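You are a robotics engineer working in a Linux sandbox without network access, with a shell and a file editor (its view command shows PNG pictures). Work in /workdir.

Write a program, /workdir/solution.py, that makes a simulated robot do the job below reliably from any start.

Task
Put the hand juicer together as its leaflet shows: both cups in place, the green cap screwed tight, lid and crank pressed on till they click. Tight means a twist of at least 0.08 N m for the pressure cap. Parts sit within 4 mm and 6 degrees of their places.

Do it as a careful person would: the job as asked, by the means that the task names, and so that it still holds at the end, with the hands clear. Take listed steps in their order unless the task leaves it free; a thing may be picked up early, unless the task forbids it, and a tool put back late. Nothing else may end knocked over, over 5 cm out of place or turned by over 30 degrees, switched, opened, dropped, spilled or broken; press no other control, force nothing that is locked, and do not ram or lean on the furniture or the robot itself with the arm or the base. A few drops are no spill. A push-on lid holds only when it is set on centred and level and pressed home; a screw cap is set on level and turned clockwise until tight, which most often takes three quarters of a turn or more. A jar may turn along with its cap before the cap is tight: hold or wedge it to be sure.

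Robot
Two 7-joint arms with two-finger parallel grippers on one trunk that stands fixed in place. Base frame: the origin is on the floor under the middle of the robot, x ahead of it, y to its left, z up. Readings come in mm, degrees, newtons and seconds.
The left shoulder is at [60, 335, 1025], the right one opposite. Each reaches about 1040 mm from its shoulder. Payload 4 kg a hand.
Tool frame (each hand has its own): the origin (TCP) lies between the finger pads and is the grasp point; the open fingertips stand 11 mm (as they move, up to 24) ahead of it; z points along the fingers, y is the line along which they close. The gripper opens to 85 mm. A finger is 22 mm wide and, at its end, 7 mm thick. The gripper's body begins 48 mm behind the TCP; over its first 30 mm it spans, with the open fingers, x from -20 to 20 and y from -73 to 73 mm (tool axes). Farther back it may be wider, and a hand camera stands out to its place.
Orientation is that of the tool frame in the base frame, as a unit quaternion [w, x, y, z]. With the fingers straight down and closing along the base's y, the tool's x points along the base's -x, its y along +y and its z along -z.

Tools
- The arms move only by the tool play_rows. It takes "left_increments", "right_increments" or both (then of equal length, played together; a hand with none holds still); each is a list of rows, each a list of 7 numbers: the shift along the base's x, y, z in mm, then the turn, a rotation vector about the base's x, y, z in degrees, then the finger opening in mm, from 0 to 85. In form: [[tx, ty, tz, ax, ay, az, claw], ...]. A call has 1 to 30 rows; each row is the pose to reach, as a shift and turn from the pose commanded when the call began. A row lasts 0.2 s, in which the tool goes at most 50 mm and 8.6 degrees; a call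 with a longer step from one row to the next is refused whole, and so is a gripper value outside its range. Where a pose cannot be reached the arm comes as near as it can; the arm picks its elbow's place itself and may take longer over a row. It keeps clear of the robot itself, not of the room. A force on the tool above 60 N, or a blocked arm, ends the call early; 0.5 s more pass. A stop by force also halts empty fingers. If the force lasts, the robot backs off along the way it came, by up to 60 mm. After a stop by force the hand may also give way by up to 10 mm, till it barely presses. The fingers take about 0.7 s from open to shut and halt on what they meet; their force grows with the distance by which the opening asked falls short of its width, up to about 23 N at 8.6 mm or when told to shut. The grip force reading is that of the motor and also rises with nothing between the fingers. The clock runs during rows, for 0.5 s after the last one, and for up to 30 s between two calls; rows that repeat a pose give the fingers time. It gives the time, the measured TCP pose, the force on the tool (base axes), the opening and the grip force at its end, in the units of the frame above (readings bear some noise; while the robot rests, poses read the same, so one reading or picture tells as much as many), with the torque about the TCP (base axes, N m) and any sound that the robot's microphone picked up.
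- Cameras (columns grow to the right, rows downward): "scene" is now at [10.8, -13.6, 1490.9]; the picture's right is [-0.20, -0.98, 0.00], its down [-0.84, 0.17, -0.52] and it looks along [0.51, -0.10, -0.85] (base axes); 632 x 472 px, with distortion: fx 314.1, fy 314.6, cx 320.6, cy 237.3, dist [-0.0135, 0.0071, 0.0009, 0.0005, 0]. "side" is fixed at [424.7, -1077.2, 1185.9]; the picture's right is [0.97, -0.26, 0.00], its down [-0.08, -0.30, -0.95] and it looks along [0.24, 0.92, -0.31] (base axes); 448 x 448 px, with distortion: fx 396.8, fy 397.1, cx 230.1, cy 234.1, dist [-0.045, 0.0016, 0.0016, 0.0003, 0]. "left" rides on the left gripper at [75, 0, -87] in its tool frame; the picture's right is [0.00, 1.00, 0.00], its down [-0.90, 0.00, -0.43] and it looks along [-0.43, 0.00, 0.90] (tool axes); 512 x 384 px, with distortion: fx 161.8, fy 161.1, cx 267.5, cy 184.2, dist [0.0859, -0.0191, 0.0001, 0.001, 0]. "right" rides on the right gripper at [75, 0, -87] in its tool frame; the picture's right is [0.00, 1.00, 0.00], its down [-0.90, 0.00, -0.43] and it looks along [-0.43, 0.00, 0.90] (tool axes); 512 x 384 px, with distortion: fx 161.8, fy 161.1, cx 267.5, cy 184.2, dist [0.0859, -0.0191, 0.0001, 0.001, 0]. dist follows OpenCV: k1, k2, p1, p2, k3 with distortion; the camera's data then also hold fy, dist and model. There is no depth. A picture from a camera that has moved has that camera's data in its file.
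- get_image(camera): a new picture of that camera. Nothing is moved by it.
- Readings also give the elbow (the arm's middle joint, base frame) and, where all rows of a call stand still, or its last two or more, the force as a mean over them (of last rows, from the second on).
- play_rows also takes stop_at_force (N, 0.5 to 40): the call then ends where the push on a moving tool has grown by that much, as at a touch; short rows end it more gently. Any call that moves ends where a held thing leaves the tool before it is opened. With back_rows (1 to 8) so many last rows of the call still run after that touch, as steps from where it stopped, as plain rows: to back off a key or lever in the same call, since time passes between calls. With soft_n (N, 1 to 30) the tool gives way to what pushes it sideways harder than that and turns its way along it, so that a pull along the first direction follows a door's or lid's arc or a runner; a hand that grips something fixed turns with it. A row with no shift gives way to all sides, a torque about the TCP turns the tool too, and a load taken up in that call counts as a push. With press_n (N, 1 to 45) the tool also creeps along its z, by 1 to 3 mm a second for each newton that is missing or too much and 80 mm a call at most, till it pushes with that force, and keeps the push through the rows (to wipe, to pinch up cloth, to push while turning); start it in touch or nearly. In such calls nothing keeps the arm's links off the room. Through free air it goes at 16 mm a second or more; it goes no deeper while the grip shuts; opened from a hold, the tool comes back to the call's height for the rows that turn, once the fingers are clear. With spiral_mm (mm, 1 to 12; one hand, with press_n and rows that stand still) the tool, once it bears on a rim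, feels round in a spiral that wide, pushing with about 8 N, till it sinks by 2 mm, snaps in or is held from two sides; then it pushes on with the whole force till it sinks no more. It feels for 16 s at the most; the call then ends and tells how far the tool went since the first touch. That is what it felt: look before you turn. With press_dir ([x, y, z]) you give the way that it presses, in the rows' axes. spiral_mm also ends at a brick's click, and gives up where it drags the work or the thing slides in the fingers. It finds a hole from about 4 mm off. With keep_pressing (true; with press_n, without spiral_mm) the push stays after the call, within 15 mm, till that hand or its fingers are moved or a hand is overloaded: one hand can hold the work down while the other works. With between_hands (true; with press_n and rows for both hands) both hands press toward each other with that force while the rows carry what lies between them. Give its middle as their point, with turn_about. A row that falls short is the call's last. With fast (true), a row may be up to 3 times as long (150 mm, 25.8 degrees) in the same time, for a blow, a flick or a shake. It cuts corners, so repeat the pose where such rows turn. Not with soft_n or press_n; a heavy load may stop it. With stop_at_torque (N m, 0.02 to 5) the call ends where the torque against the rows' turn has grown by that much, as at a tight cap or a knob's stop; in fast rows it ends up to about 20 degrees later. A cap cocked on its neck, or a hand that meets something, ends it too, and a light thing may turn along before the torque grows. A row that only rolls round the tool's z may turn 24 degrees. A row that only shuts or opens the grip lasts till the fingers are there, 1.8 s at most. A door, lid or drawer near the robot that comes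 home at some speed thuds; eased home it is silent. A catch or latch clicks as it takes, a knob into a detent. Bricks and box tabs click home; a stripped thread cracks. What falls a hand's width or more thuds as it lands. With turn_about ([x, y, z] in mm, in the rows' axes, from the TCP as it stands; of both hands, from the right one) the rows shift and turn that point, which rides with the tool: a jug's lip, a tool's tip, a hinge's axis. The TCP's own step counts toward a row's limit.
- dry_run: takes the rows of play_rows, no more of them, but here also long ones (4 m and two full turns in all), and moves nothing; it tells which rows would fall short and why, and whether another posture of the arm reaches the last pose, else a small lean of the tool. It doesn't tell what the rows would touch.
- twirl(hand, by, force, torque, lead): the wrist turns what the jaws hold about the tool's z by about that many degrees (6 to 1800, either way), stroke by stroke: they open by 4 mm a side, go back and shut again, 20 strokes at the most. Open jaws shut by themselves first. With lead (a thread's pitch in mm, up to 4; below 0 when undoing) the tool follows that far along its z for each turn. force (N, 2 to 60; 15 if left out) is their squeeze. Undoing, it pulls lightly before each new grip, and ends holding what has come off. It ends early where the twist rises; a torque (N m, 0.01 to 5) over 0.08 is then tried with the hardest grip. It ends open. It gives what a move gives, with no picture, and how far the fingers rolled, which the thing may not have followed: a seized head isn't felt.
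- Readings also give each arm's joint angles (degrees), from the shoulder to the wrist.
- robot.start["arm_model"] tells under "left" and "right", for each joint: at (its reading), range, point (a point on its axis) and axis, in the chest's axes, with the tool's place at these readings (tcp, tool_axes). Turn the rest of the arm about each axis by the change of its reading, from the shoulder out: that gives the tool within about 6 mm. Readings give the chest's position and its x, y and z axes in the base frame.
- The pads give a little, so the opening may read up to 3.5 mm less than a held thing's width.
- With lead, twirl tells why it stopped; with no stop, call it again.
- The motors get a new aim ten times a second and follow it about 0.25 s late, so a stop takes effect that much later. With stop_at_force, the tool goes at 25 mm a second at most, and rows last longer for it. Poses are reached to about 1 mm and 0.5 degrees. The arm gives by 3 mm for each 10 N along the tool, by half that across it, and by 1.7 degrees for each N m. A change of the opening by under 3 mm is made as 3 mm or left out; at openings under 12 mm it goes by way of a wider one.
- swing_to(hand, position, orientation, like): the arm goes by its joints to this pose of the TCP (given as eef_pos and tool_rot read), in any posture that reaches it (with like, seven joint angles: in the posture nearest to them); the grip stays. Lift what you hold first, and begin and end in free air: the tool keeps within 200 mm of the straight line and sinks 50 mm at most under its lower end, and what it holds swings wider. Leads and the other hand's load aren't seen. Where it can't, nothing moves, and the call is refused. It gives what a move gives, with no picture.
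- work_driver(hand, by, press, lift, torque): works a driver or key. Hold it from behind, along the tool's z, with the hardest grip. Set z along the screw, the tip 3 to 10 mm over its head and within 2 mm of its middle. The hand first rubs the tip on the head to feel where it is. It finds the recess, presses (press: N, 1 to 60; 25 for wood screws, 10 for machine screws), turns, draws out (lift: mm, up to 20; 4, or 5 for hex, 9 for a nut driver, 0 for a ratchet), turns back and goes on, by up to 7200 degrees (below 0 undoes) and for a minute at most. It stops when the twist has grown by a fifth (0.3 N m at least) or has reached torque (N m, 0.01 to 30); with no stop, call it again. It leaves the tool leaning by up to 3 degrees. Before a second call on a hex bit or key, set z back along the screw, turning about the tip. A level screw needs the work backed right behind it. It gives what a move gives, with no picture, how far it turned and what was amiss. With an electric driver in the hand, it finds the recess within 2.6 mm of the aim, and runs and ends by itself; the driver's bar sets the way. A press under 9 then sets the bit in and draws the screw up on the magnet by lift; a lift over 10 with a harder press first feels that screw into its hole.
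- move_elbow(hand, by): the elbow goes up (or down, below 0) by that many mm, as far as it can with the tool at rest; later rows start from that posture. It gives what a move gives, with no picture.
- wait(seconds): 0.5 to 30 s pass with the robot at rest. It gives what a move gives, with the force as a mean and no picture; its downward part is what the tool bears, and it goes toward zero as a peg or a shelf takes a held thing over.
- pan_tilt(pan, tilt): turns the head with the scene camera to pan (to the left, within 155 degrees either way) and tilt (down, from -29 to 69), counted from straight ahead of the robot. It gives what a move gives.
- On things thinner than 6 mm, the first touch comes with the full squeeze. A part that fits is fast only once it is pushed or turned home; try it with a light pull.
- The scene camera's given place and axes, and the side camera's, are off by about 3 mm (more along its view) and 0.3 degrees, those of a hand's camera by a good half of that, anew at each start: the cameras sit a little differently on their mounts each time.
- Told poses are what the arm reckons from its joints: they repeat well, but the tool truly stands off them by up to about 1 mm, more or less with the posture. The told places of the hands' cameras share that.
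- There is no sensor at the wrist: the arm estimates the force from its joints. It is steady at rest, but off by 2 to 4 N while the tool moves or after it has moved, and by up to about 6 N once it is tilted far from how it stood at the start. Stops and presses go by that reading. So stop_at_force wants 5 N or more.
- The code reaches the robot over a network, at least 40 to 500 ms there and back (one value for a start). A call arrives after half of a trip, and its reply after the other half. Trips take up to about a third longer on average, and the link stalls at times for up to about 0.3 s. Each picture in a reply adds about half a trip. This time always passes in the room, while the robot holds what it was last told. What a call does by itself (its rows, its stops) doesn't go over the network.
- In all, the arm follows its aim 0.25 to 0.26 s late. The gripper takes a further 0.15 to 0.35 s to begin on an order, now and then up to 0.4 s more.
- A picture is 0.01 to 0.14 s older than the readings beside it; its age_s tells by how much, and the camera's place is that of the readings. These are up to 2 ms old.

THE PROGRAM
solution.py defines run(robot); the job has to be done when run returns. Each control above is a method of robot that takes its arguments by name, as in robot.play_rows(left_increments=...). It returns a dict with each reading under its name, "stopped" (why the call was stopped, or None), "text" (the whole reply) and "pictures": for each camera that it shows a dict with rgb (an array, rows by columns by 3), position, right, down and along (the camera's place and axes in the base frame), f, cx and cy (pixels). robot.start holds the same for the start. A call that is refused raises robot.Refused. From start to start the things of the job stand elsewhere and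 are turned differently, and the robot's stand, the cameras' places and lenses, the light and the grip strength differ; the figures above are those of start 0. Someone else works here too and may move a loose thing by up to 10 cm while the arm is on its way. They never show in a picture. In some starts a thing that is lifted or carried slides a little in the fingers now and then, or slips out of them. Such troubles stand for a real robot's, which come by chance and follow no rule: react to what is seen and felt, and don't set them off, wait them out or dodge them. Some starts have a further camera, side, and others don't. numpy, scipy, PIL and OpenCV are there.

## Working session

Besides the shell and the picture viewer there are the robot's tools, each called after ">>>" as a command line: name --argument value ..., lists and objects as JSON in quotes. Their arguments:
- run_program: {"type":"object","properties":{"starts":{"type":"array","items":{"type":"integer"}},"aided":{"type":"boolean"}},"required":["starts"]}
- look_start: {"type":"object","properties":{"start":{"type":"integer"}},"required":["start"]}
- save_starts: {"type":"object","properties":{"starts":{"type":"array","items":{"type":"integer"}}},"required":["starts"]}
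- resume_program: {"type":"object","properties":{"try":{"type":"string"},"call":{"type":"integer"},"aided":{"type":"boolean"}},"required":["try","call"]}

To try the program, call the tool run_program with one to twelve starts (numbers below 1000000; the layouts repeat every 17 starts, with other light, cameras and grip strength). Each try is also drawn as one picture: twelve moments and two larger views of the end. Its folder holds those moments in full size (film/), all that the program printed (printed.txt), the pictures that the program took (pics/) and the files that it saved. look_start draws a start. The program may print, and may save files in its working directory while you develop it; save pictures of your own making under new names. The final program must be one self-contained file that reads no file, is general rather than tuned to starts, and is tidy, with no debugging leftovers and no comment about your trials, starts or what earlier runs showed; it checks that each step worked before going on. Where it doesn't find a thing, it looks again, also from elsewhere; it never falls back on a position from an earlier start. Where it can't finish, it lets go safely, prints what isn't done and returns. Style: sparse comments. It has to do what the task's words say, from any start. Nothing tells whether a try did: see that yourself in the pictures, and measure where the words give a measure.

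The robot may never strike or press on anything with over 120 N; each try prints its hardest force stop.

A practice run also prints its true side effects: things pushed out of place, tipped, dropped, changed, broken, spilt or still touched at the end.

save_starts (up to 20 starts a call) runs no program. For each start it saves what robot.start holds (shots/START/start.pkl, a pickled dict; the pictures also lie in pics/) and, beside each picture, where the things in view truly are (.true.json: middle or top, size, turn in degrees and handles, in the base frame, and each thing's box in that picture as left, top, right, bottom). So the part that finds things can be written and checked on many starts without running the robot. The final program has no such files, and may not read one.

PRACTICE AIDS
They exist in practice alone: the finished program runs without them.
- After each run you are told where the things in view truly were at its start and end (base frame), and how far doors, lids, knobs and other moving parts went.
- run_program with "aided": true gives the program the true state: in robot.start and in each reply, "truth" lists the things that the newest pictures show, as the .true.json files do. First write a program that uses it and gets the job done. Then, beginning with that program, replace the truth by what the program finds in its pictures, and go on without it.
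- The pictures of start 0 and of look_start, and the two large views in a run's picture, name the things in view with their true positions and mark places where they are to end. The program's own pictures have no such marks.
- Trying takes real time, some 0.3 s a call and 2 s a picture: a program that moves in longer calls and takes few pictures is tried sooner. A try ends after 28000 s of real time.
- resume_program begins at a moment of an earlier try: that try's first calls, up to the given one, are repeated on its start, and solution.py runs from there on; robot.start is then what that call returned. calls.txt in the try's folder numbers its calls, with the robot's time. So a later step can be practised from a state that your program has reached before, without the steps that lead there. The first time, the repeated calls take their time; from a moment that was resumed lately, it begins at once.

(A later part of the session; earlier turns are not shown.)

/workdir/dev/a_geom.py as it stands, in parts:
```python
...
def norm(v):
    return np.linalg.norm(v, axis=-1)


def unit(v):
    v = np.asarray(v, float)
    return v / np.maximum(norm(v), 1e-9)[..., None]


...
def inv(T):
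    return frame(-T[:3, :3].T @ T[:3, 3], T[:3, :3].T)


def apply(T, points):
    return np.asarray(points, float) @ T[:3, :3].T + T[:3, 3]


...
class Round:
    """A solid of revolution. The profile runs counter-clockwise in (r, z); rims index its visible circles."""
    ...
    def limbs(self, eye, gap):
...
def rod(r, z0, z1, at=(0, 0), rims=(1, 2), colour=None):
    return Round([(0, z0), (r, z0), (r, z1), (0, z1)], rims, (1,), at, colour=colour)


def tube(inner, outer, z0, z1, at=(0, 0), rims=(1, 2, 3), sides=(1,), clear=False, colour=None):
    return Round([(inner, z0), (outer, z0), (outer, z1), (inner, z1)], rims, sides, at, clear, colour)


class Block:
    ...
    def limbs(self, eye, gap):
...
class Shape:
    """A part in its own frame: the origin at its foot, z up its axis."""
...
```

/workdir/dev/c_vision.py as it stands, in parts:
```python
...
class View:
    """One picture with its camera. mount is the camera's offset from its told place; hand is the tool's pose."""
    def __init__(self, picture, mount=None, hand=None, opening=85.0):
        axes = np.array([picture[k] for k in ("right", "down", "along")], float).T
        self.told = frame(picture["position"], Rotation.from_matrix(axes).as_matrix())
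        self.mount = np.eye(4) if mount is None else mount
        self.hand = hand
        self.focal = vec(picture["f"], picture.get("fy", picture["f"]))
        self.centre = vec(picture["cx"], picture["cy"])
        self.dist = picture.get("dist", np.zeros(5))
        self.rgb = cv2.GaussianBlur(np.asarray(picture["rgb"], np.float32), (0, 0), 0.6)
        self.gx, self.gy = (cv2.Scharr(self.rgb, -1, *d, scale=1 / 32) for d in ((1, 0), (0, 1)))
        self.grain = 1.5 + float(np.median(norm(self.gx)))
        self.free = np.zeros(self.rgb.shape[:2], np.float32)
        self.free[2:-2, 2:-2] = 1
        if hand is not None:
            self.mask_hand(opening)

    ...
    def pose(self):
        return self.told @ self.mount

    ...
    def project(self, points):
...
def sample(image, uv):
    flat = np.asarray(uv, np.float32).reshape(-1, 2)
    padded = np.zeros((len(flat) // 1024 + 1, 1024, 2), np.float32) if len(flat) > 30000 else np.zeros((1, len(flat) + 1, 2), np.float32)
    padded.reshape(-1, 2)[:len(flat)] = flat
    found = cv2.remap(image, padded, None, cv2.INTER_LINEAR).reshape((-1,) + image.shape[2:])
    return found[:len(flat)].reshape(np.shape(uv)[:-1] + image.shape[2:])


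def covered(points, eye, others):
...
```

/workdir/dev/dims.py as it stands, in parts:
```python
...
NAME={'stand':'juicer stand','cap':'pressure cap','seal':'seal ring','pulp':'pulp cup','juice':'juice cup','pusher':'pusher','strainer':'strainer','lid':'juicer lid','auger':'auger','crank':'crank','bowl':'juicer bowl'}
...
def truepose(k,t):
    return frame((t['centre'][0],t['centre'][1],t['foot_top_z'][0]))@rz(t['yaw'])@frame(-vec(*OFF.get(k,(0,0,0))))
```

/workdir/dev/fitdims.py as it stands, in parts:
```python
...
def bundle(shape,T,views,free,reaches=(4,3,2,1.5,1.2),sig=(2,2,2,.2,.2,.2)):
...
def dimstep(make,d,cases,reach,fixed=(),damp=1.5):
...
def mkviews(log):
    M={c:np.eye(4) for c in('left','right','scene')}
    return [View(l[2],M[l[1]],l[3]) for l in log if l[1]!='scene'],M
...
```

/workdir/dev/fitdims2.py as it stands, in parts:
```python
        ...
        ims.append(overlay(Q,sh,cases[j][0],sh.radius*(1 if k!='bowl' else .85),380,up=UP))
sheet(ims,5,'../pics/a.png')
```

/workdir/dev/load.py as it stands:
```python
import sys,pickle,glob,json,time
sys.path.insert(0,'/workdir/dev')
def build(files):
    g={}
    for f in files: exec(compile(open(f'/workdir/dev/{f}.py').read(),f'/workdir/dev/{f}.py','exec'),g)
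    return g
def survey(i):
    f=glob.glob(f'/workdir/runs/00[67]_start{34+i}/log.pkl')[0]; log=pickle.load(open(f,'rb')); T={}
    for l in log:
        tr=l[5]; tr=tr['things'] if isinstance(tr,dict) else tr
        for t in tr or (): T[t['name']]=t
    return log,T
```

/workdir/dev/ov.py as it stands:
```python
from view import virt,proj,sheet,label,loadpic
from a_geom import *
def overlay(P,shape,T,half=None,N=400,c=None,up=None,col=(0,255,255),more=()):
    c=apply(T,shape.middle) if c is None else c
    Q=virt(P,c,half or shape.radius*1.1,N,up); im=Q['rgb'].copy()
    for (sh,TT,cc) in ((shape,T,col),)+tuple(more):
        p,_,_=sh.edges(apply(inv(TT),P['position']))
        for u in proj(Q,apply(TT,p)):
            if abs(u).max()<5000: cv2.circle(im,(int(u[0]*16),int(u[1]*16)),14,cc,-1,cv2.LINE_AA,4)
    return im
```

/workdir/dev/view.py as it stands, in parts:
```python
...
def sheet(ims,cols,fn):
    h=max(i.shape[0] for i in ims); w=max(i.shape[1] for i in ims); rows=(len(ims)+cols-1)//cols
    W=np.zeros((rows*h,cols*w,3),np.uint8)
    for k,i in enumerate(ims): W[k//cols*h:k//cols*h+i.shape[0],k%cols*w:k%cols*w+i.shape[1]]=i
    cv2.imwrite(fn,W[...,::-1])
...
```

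View /workdir/pics/a.png

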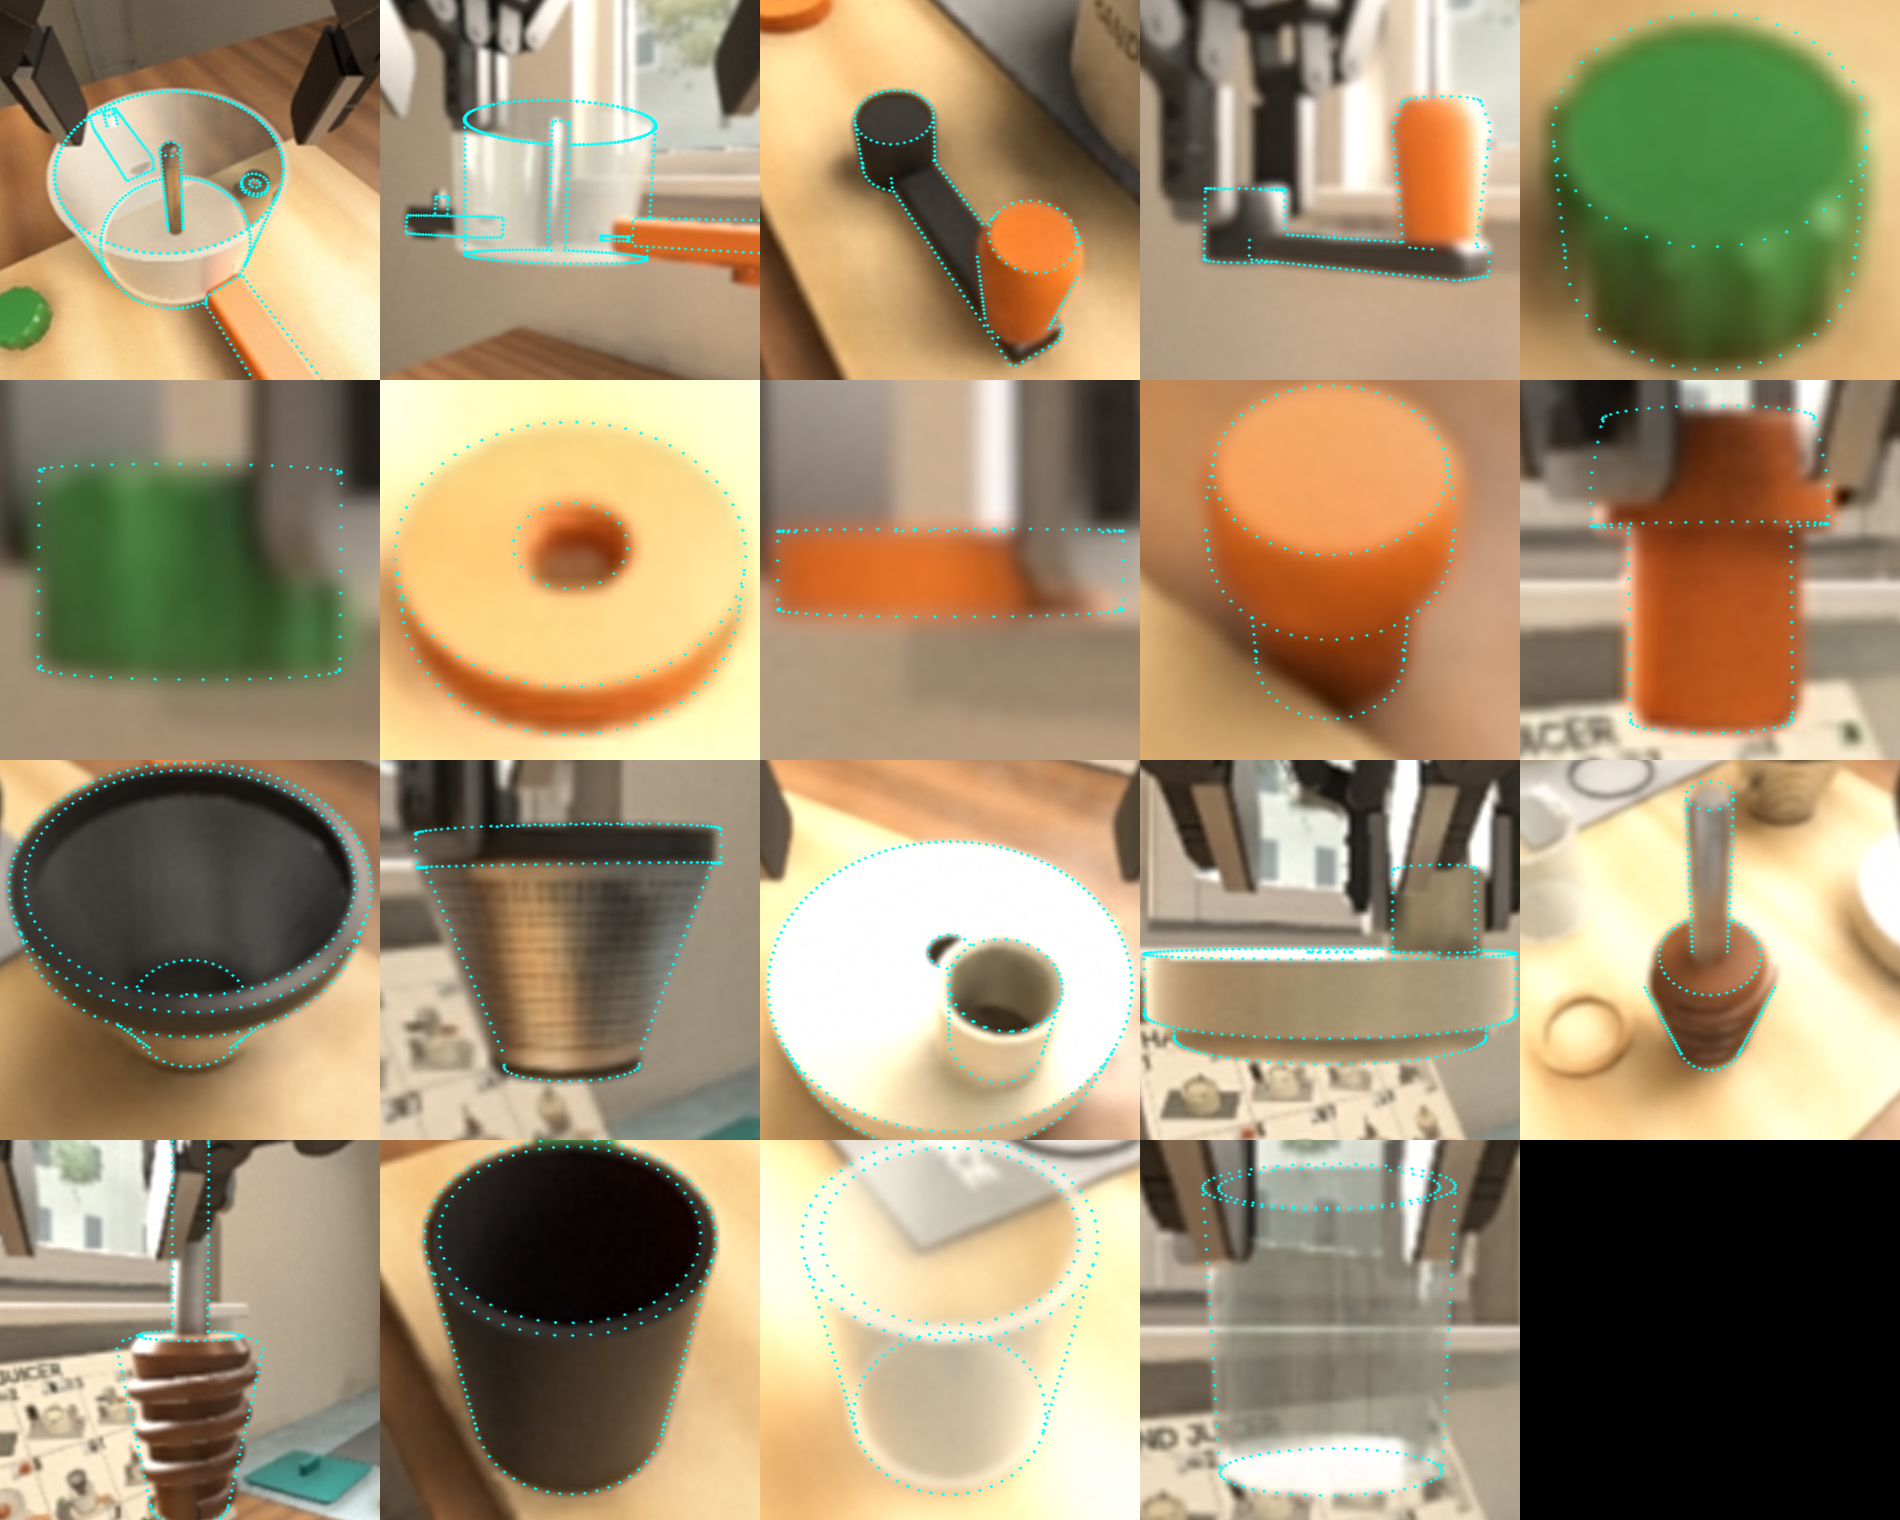

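```bash
cd /workdir/dev; cat > b_parts.py <<'E'


# ---------------------------------------------------------------- the juicer

def cup(**look):
    return Shape(Round([(0, 0), (25.3, 0), (28.4, 64), (25.4, 64), (22.5, 3), (0, 3)], (1, 2, 3), (1,), **look))


DECK, DRUM, CUP_X, PIN_Y = 4.2, 76.3, 118.0, 68.1
STUD_X, CHUTE_Y, KNOB_Y = -104.0, 35.1, -68.0

SHAPES = {
    "stand": Shape(
        Block((-155, -85, 0), (155, 85, DECK), colour="grey"), rod(78.8, DECK, DRUM, colour="pale"),
        tube(51.4, 56, DRUM, 80.5, rims=(0, 1, 2, 3), sides=()), rod(3.6, DRUM, 102, (0, PIN_Y), rims=(2,)),
        *[tube(27.3, 31.2, DECK, 6.4, (x, 0), (0, 1, 2, 3), ()) for x in (-CUP_X, CUP_X)], gap=5, keyed=True),
    "pulp cup": cup(colour="black"),
    "juice cup": cup(clear=True, colour="clear"),
    "bowl": Shape(
        Round([(0, 0), (51, 0), (55, 74), (52.5, 74), (48.5, 3), (0, 3)], (1, 2, 3), (1,), clear=True),
        Round([(0, 3), (5, 3), (5, 76), (3, 80), (0, 80)], (), (1,)),
        Block((52, -11.4, 8.3), (128, 11.4, 21.8), colour="orange"),
        Block((-128, -11.5, 8.3), (-52, 11.5, 21.5), colour="black"),
        rod(4.3, 21.5, 35.2, (STUD_X, 0), rims=(2,)), tube(4.2, 9.8, 6, 11, (0, PIN_Y)), keyed=True),
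    "cap": Shape(Round([(0, 0), (14, 0), (14.2, 16), (13.2, 18), (0, 18)], (1, 3), (1,), colour="green"), gap=2),
    "seal": Shape(tube(6.3, 20, 0, 9, colour="orange"), gap=2),
    "strainer": Shape(
        Round([(21.2, 0), (21.2, 4), (43.5, 62), (41.9, 62), (19.5, 4), (5.5, 4), (5.5, 0)], (0, 4, 5), (1,), colour="steel"),
        tube(41.9, 45.9, 62, 72, colour="black")),
    "auger": Shape(Round([(0, 0), (15, 0), (25, 62), (19.9, 69), (0, 69)], (1, 3), (), colour="brown"), rod(6.9, 69, 142), gap=2),
    "lid": Shape(
        Round([(7.4, 0), (50.6, 0), (50.6, 8), (59.2, 8), (59.2, 26.3), (7.4, 26.3)], (3, 4, 5), (3,), colour="pale"),
        tube(13.7, 16.3, 26.3, 54, (0, CHUTE_Y), (2, 3)), keyed=True),
    "pusher": Shape(Round([(0, 0), (11.7, 0), (11.7, 28), (16.9, 28), (16.9, 34), (15.1, 43), (0, 43)],
                          (1, 3, 5), (1, 3, 4), colour="orange"), gap=2),
    "crank": Shape(
        rod(12, 0, 21, colour="black"), Block((-7.3, -77.2, 0.6), (7.3, -11, 7.7), colour="black"),
        Round([(0, 7.7), (8.5, 7.7), (11.5, 36), (9.2, 42), (0, 42)], (3,), (1, 2), (0, KNOB_Y), colour="orange"),
        gap=2, keyed=True),
}
E
cat > stats.py <<'E'
from fitdims import *
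globals().update(build(['a_geom','b_hand','b_parts','c_vision']))
import fitdims
KEY={'stand':'stand','pulp cup':'pulp','juice cup':'juice'}
out=[]
for i in range(17):
    log,T=survey(i); V,M=mkviews(log); S=bundle(SHAPES['stand'],truepose('stand',T['juicer stand']),V,(5,5,0,0,0,2))
    out.append((S,M))
pickle.dump(out,open('calib.pkl','wb'))
E
python3 stats.py; cat > stats2.py <<'E'
from fitdims import *
globals().update(build(['a_geom','b_hand','b_parts','c_vision']))
from view import sheet
KEY={'stand':'stand','pulp cup':'pulp','juice cup':'juice'}
cal=pickle.load(open('calib.pkl','rb')); C={}
def feat(c): c=np.log(c+8); return np.stack([c[...,0]-c[...,1],c[...,1]-c[...,2],c[...,1]],-1)
for i in range(17):
    log,T=survey(i); S,M=cal[i]
    things={k:(SHAPES[k],truepose(KEY.get(k,k),T[NAME[KEY.get(k,k)]])) for k in SHAPES if T[NAME[KEY.get(k,k)]]['tilt']==0}
    B=truepose('x',T['juicer board'])
    for l in log[:9]:
        v=View(l[2],M[l[1]],l[3]); rng=np.random.default_rng(0)
        def cols(p):
            uv=v.project(p); ok=(sample(v.free,uv)>.99)&~covered(p,v.eye,things.values()); return sample(v.rgb,uv[ok])
        b=cols(apply(B,rng.uniform((-400,-160,12.5),(400,160,12.6),(400,3)))); ref=np.median(feat(b),0)
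        C.setdefault('ref',[]).append(ref[None]); C.setdefault('board',[]).append(feat(b)-ref)
        C.setdefault('table',[]).append(feat(cols(apply(B,rng.uniform((-100,180,0),(-500,280,0),(200,3)) if 0 else rng.uniform((-500,190,0),(-100,280,1),(200,3)))))-ref)
        for k,(sh,P) in things.items():
            p=apply(P,sh.skin+.5*sh.normals); n=sh.normals@P[:3,:3].T; f=((n*unit(v.eye-p)).sum(1)>.3)
            for c in set(sh.colours)-{''}:
                m=f&(sh.colours==c)
                if m.sum()>3 and norm(v.eye-p[0])<(450 if l[1]!='scene' else 2000): C.setdefault(c+' '+k,[]).append(feat(cols(p[m]))-ref)
for k in sorted(C):
    x=np.concatenate(C[k]); print(f'{k:18s}',*[np.round(np.percentile(x[:,j],(3,15,50,85,97)),2) for j in range(3)])
E
python3 stats2.py
```

```text
black bowl         [-0.16 -0.12 -0.05  0.07  0.19] [-0.27 -0.23 -0.17  0.    0.11] [-1.52 -1.23 -0.81 -0.2   0.04]
black crank        [-0.16 -0.1  -0.04  0.1   0.29] [-0.27 -0.23 -0.11  0.09  0.28] [-1.54 -1.24 -0.83 -0.47 -0.05]
black pulp cup     [-0.15 -0.08  0.04  0.24  0.54] [-0.29 -0.24 -0.09  0.09  0.3 ] [-2.84 -2.4  -1.43 -0.88 -0.34]
black strainer     [-0.17 -0.13 -0.06  0.03  0.09] [-0.29 -0.26 -0.19 -0.05  0.04] [-1.79 -1.43 -0.92 -0.5  -0.22]
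board              [-0.13 -0.06  0.    0.05  0.1 ] [-0.18 -0.06  0.    0.06  0.12] [-0.44 -0.17  0.    0.11  0.21]
brown auger        [0.02 0.1  0.22 0.31 0.37] [-0.13 -0.05  0.06  0.17  0.27] [-1.44 -1.19 -0.86 -0.5  -0.2 ]
clear juice cup    [-0.19 -0.14 -0.08 -0.03  0.02] [-0.29 -0.22 -0.16 -0.07 -0.01] [-0.34 -0.18 -0.05  0.11  0.3 ]
green cap          [-0.82 -0.71 -0.44 -0.14 -0.  ] [-0.06  0.1   0.28  0.41  0.52] [-1.03 -0.72 -0.3  -0.11  0.03]
grey stand         [-0.18 -0.16 -0.12 -0.05  0.04] [-0.3  -0.28 -0.24 -0.17  0.  ] [-0.69 -0.4  -0.15 -0.01  0.11]
orange bowl        [-0.01  0.11  0.33  0.48  0.55] [-0.15 -0.01  0.34  0.65  0.85] [-1.02 -0.67 -0.35 -0.18 -0.04]
orange crank       [0.11 0.25 0.43 0.54 0.59] [0.08 0.22 0.47 0.72 0.8 ] [-1.15 -0.92 -0.49 -0.14 -0.02]
orange pusher      [0.04 0.17 0.32 0.52 0.61] [0.03 0.13 0.33 0.66 0.79] [-1.13 -0.82 -0.31 -0.11  0.05]
orange seal        [0.02 0.12 0.28 0.42 0.54] [0.02 0.09 0.3  0.59 0.82] [-0.98 -0.58 -0.23 -0.09  0.02]
pale lid           [-0.2  -0.18 -0.15 -0.07  0.04] [-0.33 -0.29 -0.22 -0.13  0.05] [-0.57 -0.05  0.22  0.33  0.38]
pale stand         [-0.22 -0.18 -0.13 -0.02  0.06] [-0.33 -0.28 -0.2  -0.06  0.03] [-0.62 -0.27  0.18  0.32  0.38]
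ref                [0.01 0.1  0.16 0.2  0.22] [0.13 0.25 0.3  0.34 0.37] [5.09 5.19 5.3  5.42 5.54]
steel strainer     [-0.19 -0.16 -0.12 -0.04  0.09] [-0.33 -0.29 -0.25 -0.18  0.11] [-1.7  -1.38 -1.08 -0.79 -0.47]
table              [0.05 0.13 0.18 0.23 0.31] [-0.1   0.01  0.09  0.15  0.28] [-1.06 -0.88 -0.68 -0.49 -0.32]
```

```bash
cd /workdir/dev
cat > fing.py <<'E'
from fitdims import *
globals().update(build(['a_geom','b_hand','b_parts','c_vision']))
from ov import overlay,sheet
cal=pickle.load(open('calib.pkl','rb'))
def make(d):
    sh=Shape(Block((d['x0'],d['h'],-22),(d['x1'],d['w'],d['t'])),Block((d['x0'],-d['w'],-22),(d['x1'],-d['h'],d['t'])),gap=1.5)
    def edges(eye):
        p,t,o=(np.vstack(x) for x in zip(*[e for s in sh.solids for e in s.limbs(eye,sh.gap)]))
        k=(p[:,2]>-15)&((np.abs(p[:,1])<d['w']-.01)|(p[:,2]>3)); return p[k],t[k],o[k]
    sh.edges=edges; return sh
d=dict(x0=-11,x1=11,h=42.5,w=49.5,t=11)
cases=[];G={}
for i in range(17):
    log,T=survey(i); S,M=cal[i]
    for l in log:
        if l[1]!='scene':
            v=View(l[2],M[l[1]]); G.setdefault((i,l[1]),[]).append((l[3],v,l[2])); cases.append((l[3],[v],()))
for reach in (2.5,2,1.5,1.5): d=dimstep(make,d,cases,reach); print(d)
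sh=make(d); R=[]
for (i,c),L in G.items():
    r=[]
    for H,v,P in L[:4]:
        T=fit(sh,H,[v],(3,3,3,.01,.01,.01),reaches=(2,1.5,1.2),axes=H[:3,:3]); r.append((inv(H)@T)[:3,3])
    R.append((np.median(r,0),np.std(r,0)))
R=np.array(R); print('std of finger-vs-stand calib',R[:,0].std(0),'max',np.abs(R[:,0]).max(0),'within',R[:,1].mean(0))
print('mount rms',np.array([cal[i][1][c][:3,3] for i,c in G]).std(0),np.array([cal[i][1][c][:3,3] for i,c in G]).mean(0))
ims=[]
for key in list(G)[::9]:
    H,v,P=G[key][1]; Q=dict(P,position=v.eye,right=v.pose[:3,0],down=v.pose[:3,1],along=v.pose[:3,2]); ims.append(overlay(Q,sh,H,28,300,c=apply(H,(0,46,0))))
sheet(ims,4,'../pics/a.png')
E
python3 fing.py
```

```text
{'x0': -12.08, 'x1': 9.0, 'h': 43.21, 'w': 50.81, 't': 12.02}
{'x0': -12.99, 'x1': 7.57, 'h': 43.67, 'w': 51.72, 't': 13.03}
{'x0': -13.73, 'x1': 6.84, 'h': 44.02, 'w': 52.24, 't': 13.81}
{'x0': -14.48, 'x1': 6.22, 'h': 44.39, 'w': 52.72, 't': 14.65}
std of finger-vs-stand calib [0.62670411 0.49538219 0.43431002] max [1.43864736 1.09293843 1.14699612] within [0.21678256 0.28200155 0.27630071]
mount rms [1.11469413 0.92780119 2.03776773] [ 0.59562045  0.73192832 -0.19461153]
```

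View /workdir/pics/a.png

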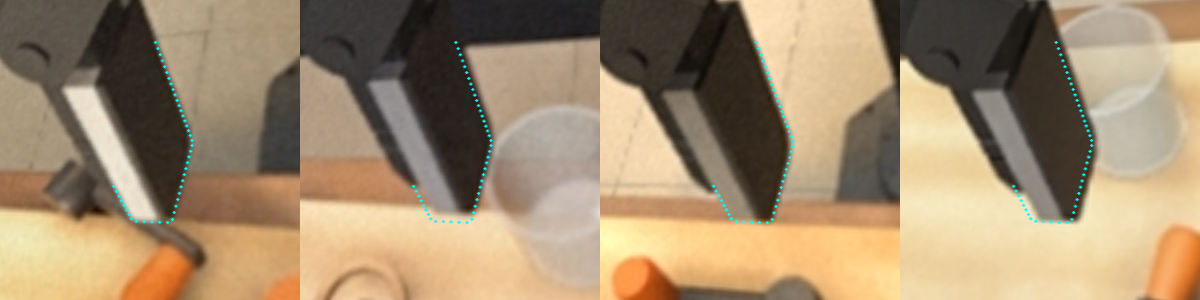

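```bash
cd /workdir/dev; sed -i 's/self.centre = vec(picture\["cx"\], picture\["cy"\])/self.centre = vec(picture["cx"], picture["cy"]) - 0.5/' c_vision.py; python3 stats.py; sed -i "s/d=dimstep(make,d,cases,reach); print(d)/d=dimstep(make,d,cases,reach,fixed=('t',)); print(d)/" fing.py; python3 fing.py; python3 - <<'E'
import pickle,numpy as np
from load import *
cal=pickle.load(open('calib.pkl','rb'))
E=np.array([cal[i][0][:2,3]-survey(i)[1]['juicer stand']['centre'][:2] for i in range(17)]); print(E.mean(0),E.std(0))
E
```

```text
{'x0': -10.87, 'x1': 9.48, 'h': 42.66, 'w': 50.33, 't': 11}
{'x0': -10.86, 'x1': 9.08, 'h': 42.68, 'w': 50.64, 't': 11}
{'x0': -10.87, 'x1': 9.0, 'h': 42.69, 'w': 50.69, 't': 11}
{'x0': -10.87, 'x1': 8.97, 'h': 42.69, 'w': 50.72, 't': 11}
std of finger-vs-stand calib [0.61516839 0.49751649 0.40854324] max [1.37557367 1.33068045 1.01337669] within [0.21610221 0.2821405  0.28043202]
mount rms [1.11003749 0.93447274 1.98885084] [ 0.04114765  0.20835479 -0.01104762]
[-0.27213871  0.1434148 ] [0.71037892 0.63676216]
```

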